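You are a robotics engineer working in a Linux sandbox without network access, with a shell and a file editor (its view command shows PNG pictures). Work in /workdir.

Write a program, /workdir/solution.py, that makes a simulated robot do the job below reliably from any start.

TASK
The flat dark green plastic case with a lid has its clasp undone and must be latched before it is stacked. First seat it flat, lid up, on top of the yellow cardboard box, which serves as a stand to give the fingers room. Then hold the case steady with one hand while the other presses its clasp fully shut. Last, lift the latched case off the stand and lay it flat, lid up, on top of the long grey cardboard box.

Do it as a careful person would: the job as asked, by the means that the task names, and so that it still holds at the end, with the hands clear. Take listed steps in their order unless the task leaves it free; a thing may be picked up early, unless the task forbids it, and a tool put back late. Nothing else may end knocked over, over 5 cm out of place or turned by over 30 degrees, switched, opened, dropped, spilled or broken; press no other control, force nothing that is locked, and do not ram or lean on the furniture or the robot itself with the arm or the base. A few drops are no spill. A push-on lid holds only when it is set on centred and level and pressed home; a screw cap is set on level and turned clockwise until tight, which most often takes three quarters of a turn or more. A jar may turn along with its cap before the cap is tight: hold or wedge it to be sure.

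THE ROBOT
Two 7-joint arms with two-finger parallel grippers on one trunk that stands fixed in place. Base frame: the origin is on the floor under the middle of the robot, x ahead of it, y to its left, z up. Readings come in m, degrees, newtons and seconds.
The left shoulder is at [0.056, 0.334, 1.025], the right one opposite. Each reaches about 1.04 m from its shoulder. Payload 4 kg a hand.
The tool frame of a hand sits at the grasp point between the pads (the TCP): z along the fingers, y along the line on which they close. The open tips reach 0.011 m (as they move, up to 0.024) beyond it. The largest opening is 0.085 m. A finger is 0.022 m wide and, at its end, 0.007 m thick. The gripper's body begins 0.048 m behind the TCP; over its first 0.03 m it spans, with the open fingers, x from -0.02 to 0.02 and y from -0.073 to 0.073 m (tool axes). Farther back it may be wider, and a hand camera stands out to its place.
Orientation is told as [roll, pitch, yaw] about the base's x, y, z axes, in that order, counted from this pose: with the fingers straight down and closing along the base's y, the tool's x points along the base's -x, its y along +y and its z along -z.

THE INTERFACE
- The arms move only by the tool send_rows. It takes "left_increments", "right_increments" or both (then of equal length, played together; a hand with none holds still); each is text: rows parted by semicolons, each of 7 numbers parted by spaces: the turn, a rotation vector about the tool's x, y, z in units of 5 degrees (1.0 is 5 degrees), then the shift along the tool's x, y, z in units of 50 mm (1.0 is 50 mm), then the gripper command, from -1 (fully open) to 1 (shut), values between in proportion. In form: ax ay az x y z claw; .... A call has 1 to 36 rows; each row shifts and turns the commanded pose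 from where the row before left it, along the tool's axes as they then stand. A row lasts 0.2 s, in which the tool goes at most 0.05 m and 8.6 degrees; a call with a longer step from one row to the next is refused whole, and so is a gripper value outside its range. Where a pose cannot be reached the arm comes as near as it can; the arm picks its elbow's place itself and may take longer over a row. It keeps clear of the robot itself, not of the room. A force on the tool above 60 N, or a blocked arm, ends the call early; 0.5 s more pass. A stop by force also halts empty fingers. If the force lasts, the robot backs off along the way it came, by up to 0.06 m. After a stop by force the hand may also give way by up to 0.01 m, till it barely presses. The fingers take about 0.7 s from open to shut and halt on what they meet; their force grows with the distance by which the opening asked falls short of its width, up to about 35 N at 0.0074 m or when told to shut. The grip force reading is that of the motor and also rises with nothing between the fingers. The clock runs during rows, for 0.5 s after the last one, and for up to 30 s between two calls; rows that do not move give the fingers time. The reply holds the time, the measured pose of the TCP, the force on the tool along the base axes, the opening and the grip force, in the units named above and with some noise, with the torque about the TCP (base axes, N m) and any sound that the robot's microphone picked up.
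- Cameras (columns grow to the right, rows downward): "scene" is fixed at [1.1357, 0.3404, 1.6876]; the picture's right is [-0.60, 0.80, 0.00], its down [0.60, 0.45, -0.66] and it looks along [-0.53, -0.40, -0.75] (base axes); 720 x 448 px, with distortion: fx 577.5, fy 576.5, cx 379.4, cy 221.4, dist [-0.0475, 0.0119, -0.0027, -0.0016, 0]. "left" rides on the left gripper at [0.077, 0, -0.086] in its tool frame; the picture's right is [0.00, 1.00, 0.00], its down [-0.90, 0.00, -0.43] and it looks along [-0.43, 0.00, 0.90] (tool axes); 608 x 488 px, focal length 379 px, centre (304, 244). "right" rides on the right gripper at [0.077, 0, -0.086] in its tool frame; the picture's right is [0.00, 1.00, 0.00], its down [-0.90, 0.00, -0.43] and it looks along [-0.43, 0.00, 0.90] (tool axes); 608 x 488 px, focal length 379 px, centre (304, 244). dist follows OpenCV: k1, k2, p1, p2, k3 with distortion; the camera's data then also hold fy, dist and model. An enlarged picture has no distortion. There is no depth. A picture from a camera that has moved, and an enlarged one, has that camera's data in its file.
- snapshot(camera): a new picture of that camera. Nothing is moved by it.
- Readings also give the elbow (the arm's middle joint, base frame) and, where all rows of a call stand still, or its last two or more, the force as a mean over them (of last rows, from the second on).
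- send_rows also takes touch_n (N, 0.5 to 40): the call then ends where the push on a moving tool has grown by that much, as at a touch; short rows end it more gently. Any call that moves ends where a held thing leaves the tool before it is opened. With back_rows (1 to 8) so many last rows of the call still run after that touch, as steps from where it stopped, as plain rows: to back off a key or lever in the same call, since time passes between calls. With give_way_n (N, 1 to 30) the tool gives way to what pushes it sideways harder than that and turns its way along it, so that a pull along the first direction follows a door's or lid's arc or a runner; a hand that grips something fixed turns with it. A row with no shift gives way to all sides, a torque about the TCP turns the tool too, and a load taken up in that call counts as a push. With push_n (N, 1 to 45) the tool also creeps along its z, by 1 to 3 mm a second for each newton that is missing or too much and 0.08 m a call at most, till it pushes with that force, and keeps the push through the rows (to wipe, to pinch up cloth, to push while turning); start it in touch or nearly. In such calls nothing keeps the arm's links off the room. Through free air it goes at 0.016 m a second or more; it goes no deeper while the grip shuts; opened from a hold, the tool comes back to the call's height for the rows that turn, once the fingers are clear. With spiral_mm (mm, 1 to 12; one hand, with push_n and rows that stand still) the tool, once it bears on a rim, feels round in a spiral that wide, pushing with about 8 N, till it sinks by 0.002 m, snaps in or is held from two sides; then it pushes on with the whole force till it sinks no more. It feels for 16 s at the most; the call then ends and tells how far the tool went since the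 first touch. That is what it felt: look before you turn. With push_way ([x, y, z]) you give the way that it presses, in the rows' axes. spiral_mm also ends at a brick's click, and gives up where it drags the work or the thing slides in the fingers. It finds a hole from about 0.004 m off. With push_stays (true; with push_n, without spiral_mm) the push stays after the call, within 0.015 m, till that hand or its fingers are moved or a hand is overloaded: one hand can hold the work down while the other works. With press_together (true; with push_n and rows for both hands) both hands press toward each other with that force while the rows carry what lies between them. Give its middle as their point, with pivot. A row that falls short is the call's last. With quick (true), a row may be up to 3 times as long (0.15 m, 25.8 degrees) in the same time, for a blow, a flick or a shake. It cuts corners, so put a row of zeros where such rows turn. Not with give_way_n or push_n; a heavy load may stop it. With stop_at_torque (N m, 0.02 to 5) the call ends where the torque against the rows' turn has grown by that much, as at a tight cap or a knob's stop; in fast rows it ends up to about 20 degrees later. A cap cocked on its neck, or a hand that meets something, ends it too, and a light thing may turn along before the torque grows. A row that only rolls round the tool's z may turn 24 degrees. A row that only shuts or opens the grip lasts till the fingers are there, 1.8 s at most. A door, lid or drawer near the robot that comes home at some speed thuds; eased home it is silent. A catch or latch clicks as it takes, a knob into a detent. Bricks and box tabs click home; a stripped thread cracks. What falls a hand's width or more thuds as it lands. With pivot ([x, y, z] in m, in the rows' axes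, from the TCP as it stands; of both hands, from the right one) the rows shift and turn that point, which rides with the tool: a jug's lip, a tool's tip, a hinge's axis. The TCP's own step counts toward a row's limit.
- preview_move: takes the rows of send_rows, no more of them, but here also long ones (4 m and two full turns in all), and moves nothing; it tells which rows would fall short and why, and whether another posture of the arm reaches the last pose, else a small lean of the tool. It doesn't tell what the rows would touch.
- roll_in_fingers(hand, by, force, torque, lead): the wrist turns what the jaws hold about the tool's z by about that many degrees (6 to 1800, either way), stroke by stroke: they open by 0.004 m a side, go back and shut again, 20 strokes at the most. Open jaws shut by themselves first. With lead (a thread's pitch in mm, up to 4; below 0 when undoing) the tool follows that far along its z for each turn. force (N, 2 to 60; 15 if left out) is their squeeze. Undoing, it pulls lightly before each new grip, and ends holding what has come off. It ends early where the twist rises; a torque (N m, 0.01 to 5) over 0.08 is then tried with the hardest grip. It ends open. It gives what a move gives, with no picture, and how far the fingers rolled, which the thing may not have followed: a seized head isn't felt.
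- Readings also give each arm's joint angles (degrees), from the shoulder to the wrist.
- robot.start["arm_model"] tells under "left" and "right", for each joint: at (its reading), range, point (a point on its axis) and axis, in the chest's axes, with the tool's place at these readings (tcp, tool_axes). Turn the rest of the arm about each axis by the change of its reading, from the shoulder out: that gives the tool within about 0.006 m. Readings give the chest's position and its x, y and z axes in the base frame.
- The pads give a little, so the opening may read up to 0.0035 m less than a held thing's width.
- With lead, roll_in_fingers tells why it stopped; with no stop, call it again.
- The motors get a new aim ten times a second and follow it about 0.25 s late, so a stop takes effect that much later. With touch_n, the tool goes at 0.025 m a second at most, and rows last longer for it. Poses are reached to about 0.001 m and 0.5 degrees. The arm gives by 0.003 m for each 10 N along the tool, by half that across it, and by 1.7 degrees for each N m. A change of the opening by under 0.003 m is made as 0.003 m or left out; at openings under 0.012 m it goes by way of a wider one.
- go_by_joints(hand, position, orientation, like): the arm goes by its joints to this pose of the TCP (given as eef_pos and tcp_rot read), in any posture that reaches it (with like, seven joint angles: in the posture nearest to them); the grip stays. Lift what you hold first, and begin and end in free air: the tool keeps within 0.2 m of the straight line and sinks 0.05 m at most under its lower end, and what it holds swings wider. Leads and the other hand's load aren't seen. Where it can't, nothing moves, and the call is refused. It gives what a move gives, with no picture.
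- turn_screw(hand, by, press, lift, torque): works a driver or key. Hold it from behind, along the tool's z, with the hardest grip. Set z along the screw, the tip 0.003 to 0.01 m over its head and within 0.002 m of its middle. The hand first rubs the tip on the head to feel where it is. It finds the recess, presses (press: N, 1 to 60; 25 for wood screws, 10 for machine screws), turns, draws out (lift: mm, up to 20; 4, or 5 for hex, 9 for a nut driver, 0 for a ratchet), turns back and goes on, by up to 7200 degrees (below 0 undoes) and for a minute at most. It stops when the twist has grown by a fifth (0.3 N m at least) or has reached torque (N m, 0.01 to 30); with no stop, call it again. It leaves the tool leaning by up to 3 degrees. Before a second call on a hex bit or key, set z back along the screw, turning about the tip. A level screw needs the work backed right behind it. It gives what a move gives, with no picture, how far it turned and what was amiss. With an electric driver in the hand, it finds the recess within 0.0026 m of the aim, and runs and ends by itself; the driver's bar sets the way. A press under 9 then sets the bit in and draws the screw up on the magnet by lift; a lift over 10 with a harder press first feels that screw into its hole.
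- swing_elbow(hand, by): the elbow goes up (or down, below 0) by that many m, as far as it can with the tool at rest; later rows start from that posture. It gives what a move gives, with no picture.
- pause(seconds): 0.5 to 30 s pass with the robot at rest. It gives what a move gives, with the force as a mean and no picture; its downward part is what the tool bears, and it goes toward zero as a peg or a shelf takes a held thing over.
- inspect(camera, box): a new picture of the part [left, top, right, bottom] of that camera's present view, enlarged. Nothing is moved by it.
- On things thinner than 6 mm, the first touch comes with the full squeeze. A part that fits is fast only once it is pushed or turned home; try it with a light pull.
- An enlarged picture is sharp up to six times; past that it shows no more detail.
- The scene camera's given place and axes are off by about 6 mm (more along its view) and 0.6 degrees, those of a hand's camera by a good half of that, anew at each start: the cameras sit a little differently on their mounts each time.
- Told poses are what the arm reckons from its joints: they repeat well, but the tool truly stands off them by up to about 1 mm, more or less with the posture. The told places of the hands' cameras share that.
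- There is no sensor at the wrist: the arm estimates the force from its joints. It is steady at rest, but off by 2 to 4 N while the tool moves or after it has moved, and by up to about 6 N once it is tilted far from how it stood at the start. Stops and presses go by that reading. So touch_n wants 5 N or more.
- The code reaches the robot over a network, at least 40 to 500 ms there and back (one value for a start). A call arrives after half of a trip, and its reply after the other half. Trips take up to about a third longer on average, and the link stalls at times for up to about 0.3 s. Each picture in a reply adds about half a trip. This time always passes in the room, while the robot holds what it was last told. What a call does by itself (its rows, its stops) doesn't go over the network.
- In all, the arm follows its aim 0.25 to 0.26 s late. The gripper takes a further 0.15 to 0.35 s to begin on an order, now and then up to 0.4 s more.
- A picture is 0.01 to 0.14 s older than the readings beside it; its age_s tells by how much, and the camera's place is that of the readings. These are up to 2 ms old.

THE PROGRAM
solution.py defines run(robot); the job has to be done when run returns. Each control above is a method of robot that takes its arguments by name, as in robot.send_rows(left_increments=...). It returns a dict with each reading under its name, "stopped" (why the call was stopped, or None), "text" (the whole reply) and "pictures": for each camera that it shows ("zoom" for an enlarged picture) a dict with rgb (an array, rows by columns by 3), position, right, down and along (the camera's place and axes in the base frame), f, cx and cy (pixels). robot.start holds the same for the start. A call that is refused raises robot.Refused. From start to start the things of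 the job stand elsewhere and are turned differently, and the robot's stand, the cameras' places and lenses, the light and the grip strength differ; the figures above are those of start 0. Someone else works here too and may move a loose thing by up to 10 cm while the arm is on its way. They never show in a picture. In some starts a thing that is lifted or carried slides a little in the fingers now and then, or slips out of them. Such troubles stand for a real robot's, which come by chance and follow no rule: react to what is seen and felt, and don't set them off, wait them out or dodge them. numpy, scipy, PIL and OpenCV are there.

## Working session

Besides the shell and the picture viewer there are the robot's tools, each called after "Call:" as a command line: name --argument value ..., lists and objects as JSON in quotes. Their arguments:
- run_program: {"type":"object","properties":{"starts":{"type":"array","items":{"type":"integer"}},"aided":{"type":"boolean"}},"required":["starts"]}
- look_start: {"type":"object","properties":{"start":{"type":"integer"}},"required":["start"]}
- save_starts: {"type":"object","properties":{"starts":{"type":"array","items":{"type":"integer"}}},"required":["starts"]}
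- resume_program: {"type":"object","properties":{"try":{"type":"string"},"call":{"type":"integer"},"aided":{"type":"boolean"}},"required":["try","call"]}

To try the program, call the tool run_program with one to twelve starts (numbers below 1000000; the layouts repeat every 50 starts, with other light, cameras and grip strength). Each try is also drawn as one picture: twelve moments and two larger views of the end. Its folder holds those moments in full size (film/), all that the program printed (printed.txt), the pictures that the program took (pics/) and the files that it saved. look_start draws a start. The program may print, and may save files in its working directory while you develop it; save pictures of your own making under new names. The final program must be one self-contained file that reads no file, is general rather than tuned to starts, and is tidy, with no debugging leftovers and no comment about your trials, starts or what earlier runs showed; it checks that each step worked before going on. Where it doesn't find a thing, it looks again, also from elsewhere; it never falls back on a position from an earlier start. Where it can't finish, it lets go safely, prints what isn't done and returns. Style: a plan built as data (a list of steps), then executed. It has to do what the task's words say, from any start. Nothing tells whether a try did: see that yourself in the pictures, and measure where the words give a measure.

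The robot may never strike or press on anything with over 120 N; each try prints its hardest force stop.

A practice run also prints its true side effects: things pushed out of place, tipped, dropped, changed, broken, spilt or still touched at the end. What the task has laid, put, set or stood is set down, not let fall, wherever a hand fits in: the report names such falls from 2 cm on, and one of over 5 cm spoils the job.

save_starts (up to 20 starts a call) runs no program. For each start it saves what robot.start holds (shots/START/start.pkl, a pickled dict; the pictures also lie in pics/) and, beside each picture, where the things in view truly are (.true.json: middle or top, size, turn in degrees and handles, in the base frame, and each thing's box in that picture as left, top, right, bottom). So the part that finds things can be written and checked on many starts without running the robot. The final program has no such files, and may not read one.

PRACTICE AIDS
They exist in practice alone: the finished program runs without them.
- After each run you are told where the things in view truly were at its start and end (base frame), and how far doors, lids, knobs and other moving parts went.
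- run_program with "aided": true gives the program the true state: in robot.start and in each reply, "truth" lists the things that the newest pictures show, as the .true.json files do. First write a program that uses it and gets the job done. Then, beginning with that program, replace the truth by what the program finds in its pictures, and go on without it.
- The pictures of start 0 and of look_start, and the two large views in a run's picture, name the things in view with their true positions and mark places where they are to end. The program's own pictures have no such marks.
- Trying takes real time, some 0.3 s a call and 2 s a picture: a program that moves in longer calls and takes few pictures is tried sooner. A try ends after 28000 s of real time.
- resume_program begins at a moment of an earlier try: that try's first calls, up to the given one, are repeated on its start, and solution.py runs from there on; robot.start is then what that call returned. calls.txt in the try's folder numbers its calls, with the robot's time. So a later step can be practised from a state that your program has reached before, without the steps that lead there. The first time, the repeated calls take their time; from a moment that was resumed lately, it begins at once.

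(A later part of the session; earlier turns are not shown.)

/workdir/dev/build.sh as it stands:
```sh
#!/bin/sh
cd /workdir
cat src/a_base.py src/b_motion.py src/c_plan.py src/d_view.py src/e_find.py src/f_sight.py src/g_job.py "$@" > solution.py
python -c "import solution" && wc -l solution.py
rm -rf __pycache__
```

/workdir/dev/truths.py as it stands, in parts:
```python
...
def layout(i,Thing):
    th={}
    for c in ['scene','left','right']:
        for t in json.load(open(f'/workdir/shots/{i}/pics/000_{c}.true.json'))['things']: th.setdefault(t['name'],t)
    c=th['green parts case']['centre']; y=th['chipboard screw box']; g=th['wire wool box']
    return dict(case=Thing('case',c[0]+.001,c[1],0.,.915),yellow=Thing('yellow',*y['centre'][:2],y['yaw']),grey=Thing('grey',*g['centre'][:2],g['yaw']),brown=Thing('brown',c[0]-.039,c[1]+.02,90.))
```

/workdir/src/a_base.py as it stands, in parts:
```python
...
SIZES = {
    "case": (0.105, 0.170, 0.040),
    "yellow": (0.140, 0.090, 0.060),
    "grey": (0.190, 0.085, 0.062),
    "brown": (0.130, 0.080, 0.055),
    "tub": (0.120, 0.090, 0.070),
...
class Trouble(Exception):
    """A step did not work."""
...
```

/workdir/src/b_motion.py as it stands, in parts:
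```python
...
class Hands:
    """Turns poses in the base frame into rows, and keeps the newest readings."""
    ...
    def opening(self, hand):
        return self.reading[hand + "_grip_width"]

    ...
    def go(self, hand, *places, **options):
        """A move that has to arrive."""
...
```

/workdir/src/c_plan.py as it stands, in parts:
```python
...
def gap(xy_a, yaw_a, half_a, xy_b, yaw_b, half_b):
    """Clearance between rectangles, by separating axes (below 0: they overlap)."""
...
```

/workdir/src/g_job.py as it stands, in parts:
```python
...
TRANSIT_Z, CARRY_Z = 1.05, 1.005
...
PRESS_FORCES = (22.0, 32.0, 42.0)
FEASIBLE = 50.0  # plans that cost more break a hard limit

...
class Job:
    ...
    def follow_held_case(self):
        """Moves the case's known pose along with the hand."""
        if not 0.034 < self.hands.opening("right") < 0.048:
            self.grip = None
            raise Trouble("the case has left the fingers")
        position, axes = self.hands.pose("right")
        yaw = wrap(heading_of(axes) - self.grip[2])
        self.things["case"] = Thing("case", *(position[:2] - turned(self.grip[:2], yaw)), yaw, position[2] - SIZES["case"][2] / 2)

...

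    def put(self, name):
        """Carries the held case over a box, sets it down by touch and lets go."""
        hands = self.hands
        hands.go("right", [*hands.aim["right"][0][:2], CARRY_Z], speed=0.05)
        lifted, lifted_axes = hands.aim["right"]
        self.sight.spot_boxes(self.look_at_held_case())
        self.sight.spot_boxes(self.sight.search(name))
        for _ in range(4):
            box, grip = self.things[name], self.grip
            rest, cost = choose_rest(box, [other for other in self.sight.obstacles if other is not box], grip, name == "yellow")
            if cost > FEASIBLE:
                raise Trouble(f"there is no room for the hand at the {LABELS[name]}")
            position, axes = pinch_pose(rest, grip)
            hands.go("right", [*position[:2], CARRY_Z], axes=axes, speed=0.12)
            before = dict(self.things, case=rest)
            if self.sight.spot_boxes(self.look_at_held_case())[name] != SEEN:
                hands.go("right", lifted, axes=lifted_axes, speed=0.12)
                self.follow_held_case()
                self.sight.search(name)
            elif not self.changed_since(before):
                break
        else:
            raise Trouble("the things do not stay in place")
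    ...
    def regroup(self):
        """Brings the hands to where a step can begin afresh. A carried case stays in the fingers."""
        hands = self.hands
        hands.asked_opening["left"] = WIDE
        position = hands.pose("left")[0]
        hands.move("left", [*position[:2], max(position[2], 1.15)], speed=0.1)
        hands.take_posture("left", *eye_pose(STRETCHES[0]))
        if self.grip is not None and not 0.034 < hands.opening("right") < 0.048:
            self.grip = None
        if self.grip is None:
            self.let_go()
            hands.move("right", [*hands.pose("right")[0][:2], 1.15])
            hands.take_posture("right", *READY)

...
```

Call:
run_program --starts '[2016,66,166]' --aided true

```text
start 2016: the program ran to its end; ended at 106 s after 52 calls; force stops 0; side effects: none; picture: runs/024_start2016/film.png
truly, at the start (base frame, m): green parts case middle [0.669, 0.215, 0.93], turned -90.0 degrees; chipboard screw box middle [0.629, -0.119, 0.89], turned -17.0 degrees; green case clasp middle [0.605, 0.215, 0.949], turned to 70.0 degrees (shut 0.0, open 80.0); wire wool box middle [0.641, -0.345, 0.891], turned 172.0 degrees; vice screw bar middle [0.46, 0.75, 0.906], turned to 0.0 degrees (shut 0.0, open 200.0); vice jaw middle [0.535, 0.75, 0.93], slid to 0.0 (shut 0.0, open 0.08); big nut middle [0.6, 0.53, 0.864], turned -50.0 degrees
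truly, at the end (base frame, m): green parts case middle [0.586, -0.127, 0.935], turned -142.0 degrees; chipboard screw box middle [0.629, -0.119, 0.89], turned -17.0 degrees; green case clasp middle [0.547, -0.077, 0.954], turned to 70.0 degrees (shut 0.0, open 80.0); wire wool box middle [0.641, -0.345, 0.891], turned 172.0 degrees; green case lid middle [0.587, -0.128, 0.955], turned to -0.0 degrees (shut 0.0, open 170.0); coach bolt box middle [0.63, 0.235, 0.887], turned -90.0 degrees; hammer middle [0.848, -0.04, 0.876], turned -93.0 degrees
truly, parts that move: green case clasp turns from 0 (shut) to 80 (open) degrees: 70 at the start, 70 to 70 on the way, 70 at the end; vice screw bar turns from 0 (shut) to 200 (open) degrees: 0 at the start, 0 to 0 on the way, 0 at the end; vice jaw slides from 0 (shut) to 80 (open) mm: 0 at the start, 0 to 0 on the way, 0 at the end; green case lid turns from 0 (shut) to 170 (open) degrees: -0 at the start, -0 to -0 on the way, -0 at the end; bracket bolt turns from 0 (shut) to 200 (open) degrees: 0 at the start, 0 to 0 on the way, 0 at the end; started nail slides from 0 (shut) to 24 (open) mm: 0 at the start, 0 to 0 on the way, 0 at the end; left workbench drawer slides from 0 (shut) to 544 (open) mm: 0 at the start, 0 to 0 on the way, 0 at the end; ultrasonic bath power button slides from 0 (shut) to 2 (open) mm: -0 at the start, -0 to -0 on the way, -0 at the end
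shut 72.5 z0.935 w 0.0402 F 34.9 tilt 0 sag-0.1 g [-33.9 -71.5] 15.2
up 73.7 z0.945 w 0.0402 F 34.8 tilt 0 sag0.7 g [-32.8 -71.5] 15.2
up 74.7 z0.961 w 0.0402 F 34.8 tilt 0 sag0.6 g [-33.9 -71.5] 15.2
up 75.9 z0.981 w 0.0402 F 34.5 tilt 0 sag0.5 g [-33.9 -71.5] 15.2
up 77.1 z1.004 w 0.0425 F 34.7 tilt 6 sag7.4 g [-33.7 -72.2] 12.2
wait 79.8 z1.005 w 0.0425 F 35.1 tilt 6 sag6.9 g [-33.7 -72.1] 12.2
wait 82.4 z1.005 w 0.0425 F 35.0 tilt 6 sag6.9 g [-33.7 -72. ] 12.2
wait 85.0 z1.005 w 0.0425 F 35.0 tilt 6 sag6.9 g [-33.7 -72. ] 12.2
TILT 85.8 6
seen moved 85.8 9 case [0.67  0.215] 0 -> [0.661 0.219] 7

start 66: the program ran to its end; ended at 112 s after 51 calls; force stops 0; side effects: none; picture: runs/024_start66/film.png
truly, at the start (base frame, m): green parts case middle [0.669, 0.215, 0.93], turned -90.0 degrees; chipboard screw box middle [0.629, -0.119, 0.89], turned -17.0 degrees; green case clasp middle [0.605, 0.215, 0.949], turned to 70.0 degrees (shut 0.0, open 80.0); wire wool box middle [0.641, -0.345, 0.891], turned 172.0 degrees; vice screw bar middle [0.46, 0.75, 0.906], turned to 0.0 degrees (shut 0.0, open 200.0); vice jaw middle [0.535, 0.75, 0.93], slid to 0.0 (shut 0.0, open 0.08)
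truly, at the end (base frame, m): green parts case middle [0.586, -0.117, 0.935], turned -140.0 degrees; chipboard screw box middle [0.629, -0.119, 0.89], turned -17.0 degrees; green case clasp middle [0.545, -0.069, 0.954], turned to 70.0 degrees (shut 0.0, open 80.0); wire wool box middle [0.641, -0.345, 0.891], turned 172.0 degrees; green case lid middle [0.587, -0.118, 0.955], turned to -0.0 degrees (shut 0.0, open 170.0); coach bolt box middle [0.63, 0.235, 0.887], turned -90.0 degrees; hammer middle [0.848, -0.04, 0.876], turned -93.0 degrees
truly, parts that move: green case clasp turns from 0 (shut) to 80 (open) degrees: 70 at the start, 70 to 70 on the way, 70 at the end; vice screw bar turns from 0 (shut) to 200 (open) degrees: 0 at the start, 0 to 0 on the way, 0 at the end; vice jaw slides from 0 (shut) to 80 (open) mm: 0 at the start, 0 to 0 on the way, 0 at the end; green case lid turns from 0 (shut) to 170 (open) degrees: -0 at the start, -0 to -0 on the way, -0 at the end; bracket bolt turns from 0 (shut) to 200 (open) degrees: 0 at the start, 0 to 0 on the way, 0 at the end; started nail slides from 0 (shut) to 24 (open) mm: 0 at the start, 0 to 0 on the way, 0 at the end; started screw turns from 0 (shut) to 1656 (open) degrees: 0 at the start, 0 to 0 on the way, 0 at the end; ultrasonic bath power button slides from 0 (shut) to 2 (open) mm: -0 at the start, -0 to -0 on the way, -0 at the end
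shut 75.2 z0.936 w 0.04 F 37.1 tilt 1 sag0.8 g [-33.9 -68.7] 15.2
up 76.6 z0.946 w 0.04 F 37.9 tilt 1 sag1.1 g [-34.  -68.7] 15.2
up 77.9 z0.961 w 0.04 F 37.2 tilt 1 sag0.4 g [-34.5 -69. ] 15.2
up 79.3 z0.981 w 0.04 F 37.4 tilt 1 sag0.8 g [-34.1 -69.1] 15.2
up 80.8 z1.006 w 0.04 F 36.8 tilt 1 sag0.8 g [-34. -69.] 15.2
wait 83.7 z1.006 w 0.04 F 37.7 tilt 1 sag0.5 g [-33.9 -69. ] 15.2
wait 86.5 z1.006 w 0.04 F 37.9 tilt 1 sag0.5 g [-33.9 -69. ] 15.2
wait 89.4 z1.006 w 0.04 F 37.5 tilt 1 sag0.5 g [-33.9 -69. ] 15.2

start 166: the program ran to its end; ended at 101 s after 51 calls; force stops 0; side effects: none; picture: runs/024_start166/film.png
truly, at the start (base frame, m): green parts case middle [0.669, 0.215, 0.93], turned -90.0 degrees; chipboard screw box middle [0.629, -0.119, 0.89], turned -17.0 degrees; green case clasp middle [0.605, 0.215, 0.949], turned to 70.0 degrees (shut 0.0, open 80.0); wire wool box middle [0.641, -0.345, 0.891], turned 172.0 degrees; green case lid middle [0.67, 0.215, 0.95], turned to -0.0 degrees (shut 0.0, open 170.0); coach bolt box middle [0.63, 0.235, 0.887], turned -90.0 degrees; big nut middle [0.6, 0.53, 0.864], turned -50.0 degrees
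truly, at the end (base frame, m): green parts case middle [0.589, -0.123, 0.935], turned -140.0 degrees; chipboard screw box middle [0.629, -0.119, 0.89], turned -17.0 degrees; green case clasp middle [0.548, -0.074, 0.954], turned to 70.0 degrees (shut 0.0, open 80.0); wire wool box middle [0.641, -0.345, 0.891], turned 172.0 degrees; green case lid middle [0.59, -0.124, 0.955], turned to -0.0 degrees (shut 0.0, open 170.0); coach bolt box middle [0.63, 0.235, 0.887], turned -90.0 degrees; hammer middle [0.848, -0.04, 0.876], turned -93.0 degrees
truly, parts that move: green case clasp turns from 0 (shut) to 80 (open) degrees: 70 at the start, 70 to 70 on the way, 70 at the end; green case lid turns from 0 (shut) to 170 (open) degrees: -0 at the start, -0 to -0 on the way, -0 at the end; bracket bolt turns from 0 (shut) to 200 (open) degrees: 0 at the start, 0 to 0 on the way, 0 at the end; started nail slides from 0 (shut) to 24 (open) mm: 0 at the start, 0 to 0 on the way, 0 at the end; left workbench drawer slides from 0 (shut) to 544 (open) mm: 0 at the start, 0 to 0 on the way, 0 at the end; ultrasonic bath power button slides from 0 (shut) to 2 (open) mm: -0 at the start, -0 to -0 on the way, -0 at the end; ultrasonic bath timer knob turns from 0 (shut) to 270 (open) degrees: 0 at the start, 0 to 0 on the way, 0 at the end; started screw turns from 0 (shut) to 1656 (open) degrees: 0 at the start, 0 to 0 on the way, 0 at the end
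shut 67.3 z0.935 w 0.04 F 43.7 tilt 0 sag0.1 g [-30.9 -72.7] 14.5
up 68.6 z0.946 w 0.04 F 43.0 tilt 1 sag0.5 g [-31. -73.] 14.5
up 69.8 z0.960 w 0.04 F 43.8 tilt 1 sag0.3 g [-31.  -72.7] 14.5
up 71.1 z0.981 w 0.04 F 43.8 tilt 0 sag0.2 g [-30.9 -73.2] 14.5
up 72.4 z1.006 w 0.04 F 42.9 tilt 1 sag0.6 g [-30.9 -73.2] 14.5
wait 75.1 z1.006 w 0.04 F 43.5 tilt 0 sag0.9 g [-31. -73.] 14.5
wait 77.9 z1.006 w 0.04 F 43.2 tilt 0 sag0.9 g [-30.9 -73. ] 14.5
wait 80.6 z1.006 w 0.04 F 43.7 tilt 0 sag0.9 g [-31. -73.] 14.5
seen moved 85.4 10 tub [ 0.725 -0.739] -86 -> [ 0.711 -0.692] -89
```

```bash
cd /workdir && python - <<'E'
s=open('src/g_job.py').read()
s=s.replace('''        if not 0.034 < self.hands.opening("right") < 0.048:
            self.grip = None
            raise Trouble("the case has left the fingers")
''','''        if self.hands.opening("right") < EMPTY:
            self.grip = None
            raise Trouble("the case has left the fingers")
''')
s=s.replace('''        if self.grip is not None and not 0.034 < hands.opening("right") < 0.048:
            self.grip = None
        if self.grip is None:
''','''        if self.grip is None or hands.opening("right") < EMPTY:
''')
s=s.replace('''FEASIBLE = 50.0''','''EMPTY = 0.02  # shut further than this, the fingers hold nothing
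FEASIBLE = 50.0''')
s=s.replace('''        hands.go("right", [*hands.aim["right"][0][:2], CARRY_Z], speed=0.05)
        lifted, lifted_axes = hands.aim["right"]
''','''        self.lift()
        lifted, lifted_axes = hands.aim["right"]
''')
s=s.replace('''            hands.go("right", [*position[:2], CARRY_Z], axes=axes, speed=0.12)
''','''            hands.go("right", [*position[:2], self.lift()], axes=axes, speed=0.12)
''')
s=s.replace('''    def put(self, name):''','''    def lift(self):
        """Raises the held case till it clears the boxes, further if it droops and so spreads the fingers. Returns the height."""
        hands = self.hands
        height = CARRY_Z + np.clip(6 * (hands.opening("right") - SIZES["case"][2]), 0.0, 0.05)
        if hands.aim["right"][0][2] < height - 0.005:
            hands.go("right", [*hands.aim["right"][0][:2], height], speed=0.05)
        return height

    def put(self, name):''')
open('src/g_job.py','w').write(s)
E
cat > dev/fault_deaf.py <<'E'

_n2=Hands.note
def n2(self,r):
    _n2(self,r)
    if 'click' in self.heard: print('click at',r['time_s'],r['left_contact_force']); self.heard=''
Hands.note=n2
E
dev/build.sh dev/log.py dev/fault_deaf.py
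```

```text
1214 solution.py
```

Call:
run_program --starts '[118,105,2016]'

```text
start 118: the program ran to its end; ended at 793 s after 489 calls; force stops 0; side effects: chipboard screw box was pushed out of place; picture: runs/025_start118/film.png
truly, at the start (base frame, m): green parts case middle [0.719, 0.215, 0.93], turned -90.0 degrees; chipboard screw box middle [0.711, -0.031, 0.89], turned -125.0 degrees; green case clasp middle [0.655, 0.215, 0.949], turned to 70.0 degrees (shut 0.0, open 80.0); wire wool box middle [0.725, -0.38, 0.891], turned -103.0 degrees; green case lid middle [0.72, 0.215, 0.95], turned to -0.0 degrees (shut 0.0, open 170.0); coach bolt box middle [0.68, 0.235, 0.887], turned -90.0 degrees; big nut middle [0.65, 0.53, 0.864], turned -50.0 degrees; long bolt middle [0.692, 0.581, 0.865], turned 20.0 degrees; wire brush middle [0.856, 0.32, 0.88], turned -88.0 degrees
truly, at the end (base frame, m): green parts case middle [0.75, 0.018, 0.935], turned -162.0 degrees; chipboard screw box middle [0.774, 0.042, 0.89], turned -140.0 degrees; green case clasp middle [0.733, 0.07, 0.945], turned to -0.0 degrees (shut 0.0, open 80.0); wire wool box middle [0.725, -0.38, 0.891], turned -103.0 degrees; green case lid middle [0.751, 0.017, 0.955], turned to -0.0 degrees (shut 0.0, open 170.0); coach bolt box middle [0.68, 0.235, 0.887], turned -90.0 degrees; hammer middle [0.898, -0.04, 0.876], turned -93.0 degrees; wire brush middle [0.856, 0.32, 0.88], turned -88.0 degrees; started screw middle [1.0, -0.09, 0.902], turned to 0.0 degrees (shut 0.0, open 1656.0); cross screwdriver middle [0.875, -0.33, 0.875], turned 98.0 degrees; pine batten middle [1.005, -0.03, 0.882], turned -95.0 degrees; started nail middle [1.01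, 0.03, 0.911], slid to 0.0 (shut 0.0, open 0.024); bracket bolt middle [0.957, 0.202, 0.882], turned to 0.0 degrees (shut 0.0, open 200.0); clamp bracket middle [0.965, 0.2, 0.885], turned -107.0 degrees
truly, parts that move: green case clasp turns from 0 (shut) to 80 (open) degrees: 70 at the start, -0 to 70 on the way, -0 at the end; green case lid turns from 0 (shut) to 170 (open) degrees: -0 at the start, -0 to -0 on the way, -0 at the end; bracket bolt turns from 0 (shut) to 200 (open) degrees: 0 at the start, 0 to 0 on the way, 0 at the end; started nail slides from 0 (shut) to 24 (open) mm: 0 at the start, 0 to 0 on the way, 0 at the end; left workbench drawer slides from 0 (shut) to 544 (open) mm: 0 at the start, 0 to 0 on the way, 0 at the end; started screw turns from 0 (shut) to 1656 (open) degrees: 0 at the start, 0 to 0 on the way, 0 at the end; ultrasonic bath power button slides from 0 (shut) to 2 (open) mm: -0 at the start, -0 to -0 on the way, -0 at the end; right workbench drawer slides from 0 (shut) to 544 (open) mm: 0 at the start, 0 to 0 on the way, 0 at the end
click at 130.3 [-3.9, 12.1, 1.8]
seen moved 174.7 22 case [ 0.695 -0.054] -48 -> [ 0.709 -0.063] -56
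lost 228.1 24 case 0.92
Trying to latch the clasp: the clasp did not take.
seen moved 236.7 25 case [ 0.711 -0.066] -57 -> [ 0.748 -0.124] -73
seen moved 236.7 25 yellow [ 0.713 -0.029] 56 -> [ 0.724 -0.011] 54
seen moved 240.3 26 case [ 0.711 -0.066] -57 -> [ 0.748 -0.124] -73
seen moved 353.5 38 case [ 0.696 -0.034] -74 -> [ 0.7   -0.087] -89
STOP 403.5 stopped in row 3 (left hand): the arm was blocked (hand on the other arm); the commanded pose is now
seen moved 408.3 40 case [ 0.693 -0.108] -91 -> [ 0.661 -0.174] -131
Trying to latch the clasp: the clasp did not take.
seen moved 417.2 41 yellow [ 0.724 -0.011] 54 -> [0.743 0.013] 49
seen moved 543.5 54 case [ 0.724 -0.012] -73 -> [ 0.728 -0.063] -88
seen moved 598.6 56 case [ 0.727 -0.062] -88 -> [ 0.698 -0.138] -128
Trying to latch the clasp: the clasp did not take.
seen moved 609.1 57 yellow [0.745 0.011] 46 -> [0.768 0.038] 42
STOP 722.4 stopped in row 3 (left hand): the arm was blocked; the commanded pose is now the measured one
STOP 760.4 stopped in row 3 (left hand): the arm was blocked; the commanded pose is now the measured one
Trying to latch the clasp: the clasp did not take.
Not done: latch the clasp; lay the case on the grey box.
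mount n15 [3.2 1.6 0.4]; g[-32 -72  22] c0.9; rest0.5; g[ 36 -66 105] c0.1; g[ 36 -66 105] c0.1; press False; tab False; press False; tab False; press False; tab False; rest0.7; g[ 32 -66  75] c0.2; press False; tab False; press False; tab False; press False; tab False; rest0.5; g[ 32 -66  75] c0.1; press False; tab False; press False; tab False; press False; tab False; rest0.6; g[ 32 -66 112] c0.1; press False; tab False; press False; tab False; press False; tab False; rest0.6
77 views cpu 42 {}

start 105: the program ran to its end; ended at 447 s after 252 calls; force stops 0; side effects: green case tipped; green case was dropped, not set down; picture: runs/025_start105/film.png
truly, at the start (base frame, m): green parts case middle [0.719, 0.265, 0.93], turned -90.0 degrees; chipboard screw box middle [0.709, -0.058, 0.89], turned 4.0 degrees; green case clasp middle [0.655, 0.265, 0.949], turned to 70.0 degrees (shut 0.0, open 80.0); wire wool box middle [0.7, -0.212, 0.891], turned 0.0 degrees; green case lid middle [0.72, 0.265, 0.95], turned to -0.0 degrees (shut 0.0, open 170.0); coach bolt box middle [0.68, 0.285, 0.887], turned -90.0 degrees
truly, at the end (base frame, m): chipboard screw box middle [0.714, -0.056, 0.89], turned 2.0 degrees; wire wool box middle [0.7, -0.241, 0.891], turned -5.0 degrees; coach bolt box middle [0.68, 0.285, 0.887], turned -90.0 degrees; wire brush middle [0.856, 0.37, 0.88], turned -88.0 degrees
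truly, parts that move: green case clasp turns from 0 (shut) to 80 (open) degrees: 70 at the start, -0 to 70 on the way, 0 at the end; green case lid turns from 0 (shut) to 170 (open) degrees: -0 at the start, -0 to -0 on the way, 0 at the end; bracket bolt turns from 0 (shut) to 200 (open) degrees: 0 at the start, 0 to 0 on the way, 0 at the end; started nail slides from 0 (shut) to 24 (open) mm: 0 at the start, 0 to 0 on the way, 0 at the end; left workbench drawer slides from 0 (shut) to 544 (open) mm: 0 at the start, 0 to 0 on the way, 0 at the end; started screw turns from 0 (shut) to 1656 (open) degrees: 0 at the start, 0 to 0 on the way, 0 at the end; ultrasonic bath power button slides from 0 (shut) to 2 (open) mm: -0 at the start, -0 to -0 on the way, -0 at the end; right workbench drawer slides from 0 (shut) to 544 (open) mm: 0 at the start, 0 to 0 on the way, 0 at the end
click at 122.2 [-2.4, 8.1, -0.3]
seen moved 147.5 20 case [ 0.673 -0.055] -50 -> [ 0.666 -0.116] -106
151.6 left hand out of reach, approached as far as the arm can: row 9 (row 9: joint 4 at its end (1 is at the shoulder); short by 0.008 
152.6 left hand out of reach, approached as far as the arm can: row 1 (row 1: joint 4 at its end (1 is at the shoulder); short by 0.006 
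Trying to latch the clasp: the left hand stopped 5 mm short (out of reach).
154.2 left hand out of reach, approached as far as the arm can: row 2 (row 2: joint 4 at its end (1 is at the shoulder); short by 0.017 
seen moved 161.1 21 grey [ 0.699 -0.211] 1 -> [ 0.702 -0.229] -6
STOP 262.3 stopped in row 3 (right hand): the arm was blocked; the commanded pose is now the measured one
STOP 300.9 stopped in row 3 (right hand): the arm was blocked (hand on something outside); the commanded pose i
Trying to latch the clasp: the clasp did not take.
Trying to latch the clasp: the case did not come to rest on the yellow box.
lost 339.4 44 case 0.92
lost 339.4 44 case 0.86
342.7 heard: thud, thud, thud
lost 342.7 45 case 0.92
lost 342.7 45 case 0.86
lost 347.2 46 case 0.92
lost 347.2 46 case 0.86
lost 350.8 47 case 0.92
lost 350.8 47 case 0.86
lost 353.4 48 case 0.92
lost 353.4 48 case 0.86
lost 356.8 49 case 0.92
lost 356.8 49 case 0.86
lost 364.5 51 case 0.92
lost 364.5 51 case 0.86
lost 368.7 52 case 0.92
lost 368.7 52 case 0.86
Trying to latch the clasp: the green case was not found.
lost 375.2 53 case 1.03
lost 382.2 55 case 1.035
lost 396.2 56 case 1.035
lost 405.7 58 case 1.034
lost 420.3 59 case 1.034
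lost 429.9 61 case 1.035
Not done: latch the clasp; lay the case on the grey box.
mount n14 [-0.3  1.8 -4.2]; g[-32 -72  15] c0.9; rest1.5; g[-32 -63  15] c0.9; g[-32 -63  15] c0.9; press False; tab False; rest1.4; g[-12 -66  75] c0.8; press False; tab False; press False; tab False; press False; tab False; rest1.7; g[ 28 -69  75] c0.4; g[ 24 -69  75] c0.4; rest1.8; rest1.1; rest0.2
62 views cpu 44 {}

start 2016: the program ran to its end; ended at 245 s after 150 calls; force stops 0; side effects: none; picture: runs/025_start2016/film.png
truly, at the start (base frame, m): green parts case middle [0.669, 0.215, 0.93], turned -90.0 degrees; chipboard screw box middle [0.629, -0.119, 0.89], turned -17.0 degrees; green case clasp middle [0.605, 0.215, 0.949], turned to 70.0 degrees (shut 0.0, open 80.0); wire wool box middle [0.641, -0.345, 0.891], turned 172.0 degrees; vice screw bar middle [0.46, 0.75, 0.906], turned to 0.0 degrees (shut 0.0, open 200.0); vice jaw middle [0.535, 0.75, 0.93], slid to 0.0 (shut 0.0, open 0.08); big nut middle [0.6, 0.53, 0.864], turned -50.0 degrees
truly, at the end (base frame, m): green parts case middle [0.643, -0.34, 0.937], turned -73.0 degrees; chipboard screw box middle [0.631, -0.119, 0.89], turned -18.0 degrees; green case clasp middle [0.59, -0.356, 0.947], turned to -0.0 degrees (shut 0.0, open 80.0); wire wool box middle [0.641, -0.345, 0.891], turned 172.0 degrees; green case lid middle [0.644, -0.34, 0.957], turned to -0.0 degrees (shut 0.0, open 170.0); spent battery tub middle [0.71, -0.69, 0.895], turned -90.0 degrees; sanding block middle [0.865, -0.525, 0.875], turned -114.0 degrees; cross screwdriver middle [0.825, -0.33, 0.875], turned 98.0 degrees; paint brush middle [0.89, -0.7, 0.868], turned 13.0 degrees; hammer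 middle [0.848, -0.04, 0.876], turned -93.0 degrees
truly, parts that move: green case clasp turns from 0 (shut) to 80 (open) degrees: 70 at the start, -0 to 70 on the way, -0 at the end; vice screw bar turns from 0 (shut) to 200 (open) degrees: 0 at the start, 0 to 0 on the way, 0 at the end; vice jaw slides from 0 (shut) to 80 (open) mm: 0 at the start, 0 to 0 on the way, 0 at the end; green case lid turns from 0 (shut) to 170 (open) degrees: -0 at the start, -0 to -0 on the way, -0 at the end; bracket bolt turns from 0 (shut) to 200 (open) degrees: 0 at the start, 0 to 0 on the way, 0 at the end; started nail slides from 0 (shut) to 24 (open) mm: 0 at the start, 0 to 0 on the way, 0 at the end; left workbench drawer slides from 0 (shut) to 544 (open) mm: 0 at the start, 0 to 0 on the way, 0 at the end; ultrasonic bath power button slides from 0 (shut) to 2 (open) mm: -0 at the start, -0 to -0 on the way, -0 at the end
click at 126.7 [-1.8, 14.2, 2.0]
Done: the latched case lies on the grey box.
mount n14 [ 0.6 -2.5 -0.4]; g[-32 -72  15] c0.9; rest1.5; g[ 12 -69 105] c0.7; g[ 12 -66 105] c0.6; press False; tab False; press False; tab False; press True; tab False; g[-40 -69  38] c1.0; rest0.0
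35 views cpu 25 {}
```

```bash
cd /workdir && cat > dev/r8.py <<'E'
import re,sys,glob,ast,numpy as np
for f in sorted(sum([glob.glob(f'runs/{a}*/log.txt') for a in sys.argv[1:]],[])):
    L=open(f).read().splitlines(); seqs=[]; cur=[]; g=''; yaw=0
    for l in L:
        if l.startswith('choose_grip'): g=l[12:]
        if l.startswith('   case seen'): yaw=float(re.findall(r'np.float64\((-?[\d.]+)\)',l)[0])
        if l.startswith('R '):
            v=[ast.literal_eval(x) for x in re.findall(r'\[[^\]]*\]',l)]
            if v[5][2]<0.995: cur.append((v[0],v[2],v[3],v[5],v[6])); continue
        if cur: seqs.append((g,yaw,cur)); cur=[]
    for g,yaw,s in seqs[:3]:
        a=np.radians(yaw); d=np.array([np.cos(a-.4636),np.sin(a-.4636),0]); n=np.array([np.cos(a),np.sin(a),0])
        if len(s)<3: continue
        f0=np.array(s[1][4]); rel0=np.array(s[1][3])-s[1][0]
        print(f.split('/')[1],g,'yaw',round(yaw))
        print('   F',' '.join('%3.0f'%((f0-x[4])@d) for x in s[1:]))
        print('   mm',' '.join('%3.0f'%((np.array(x[3])-x[0]-rel0)@d*1e3) for x in s[1:]))
        print('   Tz',' '.join('%3.1f'%(x[2][2]-s[1][2][2]) for x in s[1:]))
E
python dev/r8.py 025; python dev/r8.py 021 023 | grep -v Tz
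```

```text
025_start105 g[-32 -63  15] c0.9 yaw -50
   F   0   2   5   6   8  10  12  14  16  16  17  18  18  19  18  19  16  13  12  14  -3
   mm   0   1   2   3   5   6   7   9  11  14  17  20  23  28  33  37  43  52  59  60   3
   Tz 0.0 -0.3 -0.5 -0.6 -0.4 -0.5 -0.6 -0.4 -0.7 -0.8 -0.6 -0.7 -0.6 -0.8 -1.0 -1.0 -0.8 -0.9 -0.7 -0.7 -0.0
025_start105 g[-12 -66  75] c0.8 yaw -76
   F   0   1   4   7   8  11  13  15  16  19  21  24   0
   mm   0   3   4   5   5   6   6   7   7   8   8   9   0
   Tz 0.0 0.1 0.0 -0.6 -0.4 -0.6 -0.7 -0.6 -0.8 -1.0 -1.0 -0.9 -0.1
025_start105 g[-12 -66  75] c0.8 yaw -77
   F   0  -0   2   5   6   9  11  13  17  19  20  22  24  25  24  26  26  27   1  -0
   mm   0   4   4   5   6   6   7   7   8   8   9  10  10  12  19  20  20  20  20 -59
   Tz 0.0 0.2 -0.0 0.0 0.0 -0.0 -0.2 -0.3 -0.4 -0.4 -0.6 -0.6 -0.7 -0.7 -0.9 -0.9 -0.8 -0.7 0.0 0.0
025_start118 g[ 36 -66 105] c0.1 yaw -48
   F   0   2   4   6   9  12  14  14  17  20  23  -0
   mm   0   1   3   3   4   4   6   7   7   8   8   3
   Tz 0.0 -0.0 -0.1 -0.2 -0.2 -0.2 -0.3 -0.3 -0.3 -0.3 -0.3 0.0
025_start118 g[ 36 -66 105] c0.1 yaw -48
   F   0   0  -0   3   5   9  11  15  16  19  21  24  24  28  29  31  33  -0
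   mm   0   3   7   7   7   8   8   8   9  10  10  11  13  14  15  17  18   2
   Tz 0.0 -0.0 0.1 -0.1 -0.2 -0.2 -0.4 -0.4 -0.4 -0.4 -0.5 -0.5 -0.2 0.0 0.0 0.0 0.1 0.1
025_start118 g[ 36 -66 105] c0.1 yaw -56
   F   0   1   1   4   7  12  13  14  16  20  23  21  24  25  27  29  31  34  21  23  25  26  29  28  30  30  27  28  24  27   0
   mm   0   2   6   6   6   7   7   7   7   8   9   9  11  11  12  13  14  15  40  41  42  43  44  50  52  55  64  65  75  76  -1
   Tz 0.0 -0.1 -0.2 -0.2 -0.3 -0.3 -0.2 -0.3 -0.3 -0.3 -0.3 -0.3 -0.4 -0.4 -0.4 -0.4 -0.4 -0.3 -0.3 -0.4 -0.3 -0.3 -0.3 -0.4 -0.4 -0.3 -0.6 -0.5 -0.5 -0.5 -0.2
025_start2016 g[ 12 -66 105] c0.6 yaw -50
   F   0   1   3   6   8  10  12  15  18  20  20  24  -2
   mm   0   1   4   5   6   7   8  10  10  12  14  16   2
   Tz 0.0 -0.1 -0.3 -0.5 -0.4 -0.8 -0.2 -0.6 -0.7 -0.6 -0.7 -0.7 -0.1
025_start2016 g[ 12 -66 105] c0.6 yaw -51
   F   0   0   2   5   8  11  13  16  17  20  22  25  29  31  33   0
   mm   0   3   6   6   7   8   8   8  10  11  12  13  14  15  16   0
   Tz 0.0 -0.2 -0.2 -0.3 -0.5 -0.4 -0.4 -0.8 -0.8 -0.7 -0.6 -0.7 -0.8 -0.7 -0.7 -0.1
025_start2016 g[ 12 -66 105] c0.6 yaw -54
   F   0   1   2   5   8  12  16  17  19  20  21  24  27  30  32  35  35  35  38  41  43   1
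   mm   0   3   7   7   8   8   8   9  11  12  14  14  15  16  16  17  18  19  20  20  20   0
   Tz 0.0 0.0 0.1 0.2 -0.1 -0.4 -0.1 -0.2 -0.5 -0.3 -0.5 -0.8 -0.7 -0.8 -0.6 -0.8 -0.7 -0.8 -0.6 -0.5 -0.7 -0.1
021_start103 g[ 36 -66  90] c0.1 yaw -42
   F   0   2   5   6   7  -2
   mm   0   1   3   4   6  -0
021_start104 g[ 36 -63  82] c0.0 yaw -32
   F   0   3   5   8  10  11   0
   mm   0   1   3   5   6   9   2
021_start105 g[-32 -63  15] c0.9 yaw -50
   F   0   2   5   6   8   9  -2
   mm   0   1   3   3   4   7   1
021_start106 g[ 28 -63  90] c0.0 yaw -42
   F   0   3   5   6   7   9  11  -3
   mm   0   1   2   4   6   7  10   3
021_start107 g[ 24 -66  75] c0.1 yaw -37
   F   0   2   1   2   5   8   9  12  -1
   mm   0   1   3   5   5   6   7   8   2
021_start108 g[ 32 -66 105] c0.1 yaw -52
   F   0   1   4   5  -2
   mm   0   1   3   5   1
021_start109 g[ 32 -66  75] c0.1 yaw -35
   F   0   1   3   6   8  11  -2
   mm   0   2   3   4   5   6   2
021_start112 g[ 36 -63  90] c0.0 yaw -36
   F   0   2   5   8  11  14  17  -1
   mm   0   1   2   3   3   5   6   3
023_start2016 g[ 16 -66 105] c0.5 yaw -50
   F   0   2   5   6   8   9  -2
   mm   0   1   2   3   4   6   1
023_start300014 g[ 36 -60  90] c0.1 yaw -48
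   F   0   0   3   6   8   8  10  11  -2
   mm   0   1   2   3   4   4   8   9   1
023_start41022 g[ 36 -66 105] c0.1 yaw -53
   F   0   1   3   6   7  -2
   mm   0   2   4   5   7   1
023_start5010 g[ 32 -66 105] c0.1 yaw -57
   F   0   4   6   8  10   2
   mm   0   1   2   5   6   1
023_start70011 g[-32 -63  15] c0.9 yaw -50
   F   0   2   5   6   8  -3
   mm   0   1   3   4   6   2
023_start900018 g[ 32 -66  98] c0.1 yaw -46
   F   0   1   3   5   7   9  10  11  -1
   mm   0   1   3   3   4   5   8  11   2
```

```bash
cd /workdir && cat dev/truths.py && cat > dev/t4.py <<'E'
import sys,time; sys.path.insert(0,'dev')
exec(open('src/a_base.py').read()+open('src/b_motion.py').read()+open('src/c_plan.py').read())
from truths import layout
Ls=[layout(i,Thing) for i in range(30)]
R=[]
for L in Ls:
    o=L['case'].xy-[0.72,0.215]; y,g,b=L['yellow'],L['grey'],L['brown']
    R.append([*(y.xy-o),*(g.xy-o),gap(y.xy,y.yaw,y.half,g.xy,g.yaw,g.half),gap(y.xy,y.yaw,y.half,L['case'].xy,0,L['case'].half),np.linalg.norm(y.xy-g.xy),*o])
np.set_printoptions(precision=3,suppress=True); R=np.array(R); print(R.min(0)); print(R.max(0)); print(np.sort(R[:,4]))
E
python dev/t4.py
```

```text
import json
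def layout(i,Thing):
    th={}
    for c in ['scene','left','right']:
        for t in json.load(open(f'/workdir/shots/{i}/pics/000_{c}.true.json'))['things']: th.setdefault(t['name'],t)
    c=th['green parts case']['centre']; y=th['chipboard screw box']; g=th['wire wool box']
    return dict(case=Thing('case',c[0]+.001,c[1],0.,.915),yellow=Thing('yellow',*y['centre'][:2],y['yaw']),grey=Thing('grey',*g['centre'][:2],g['yaw']),brown=Thing('brown',c[0]-.039,c[1]+.02,90.))
[ 0.64  -0.138  0.632 -0.495  0.028  0.043  0.154 -0.05  -0.05 ]
[ 0.755  0.029  0.78  -0.215  0.308  0.215  0.49   0.05   0.05 ]
[0.028 0.045 0.045 0.062 0.08  0.081 0.082 0.084 0.087 0.089 0.106 0.114
 0.119 0.12  0.121 0.123 0.124 0.14  0.142 0.144 0.151 0.16  0.162 0.192
 0.196 0.202 0.203 0.208 0.211 0.308]
```

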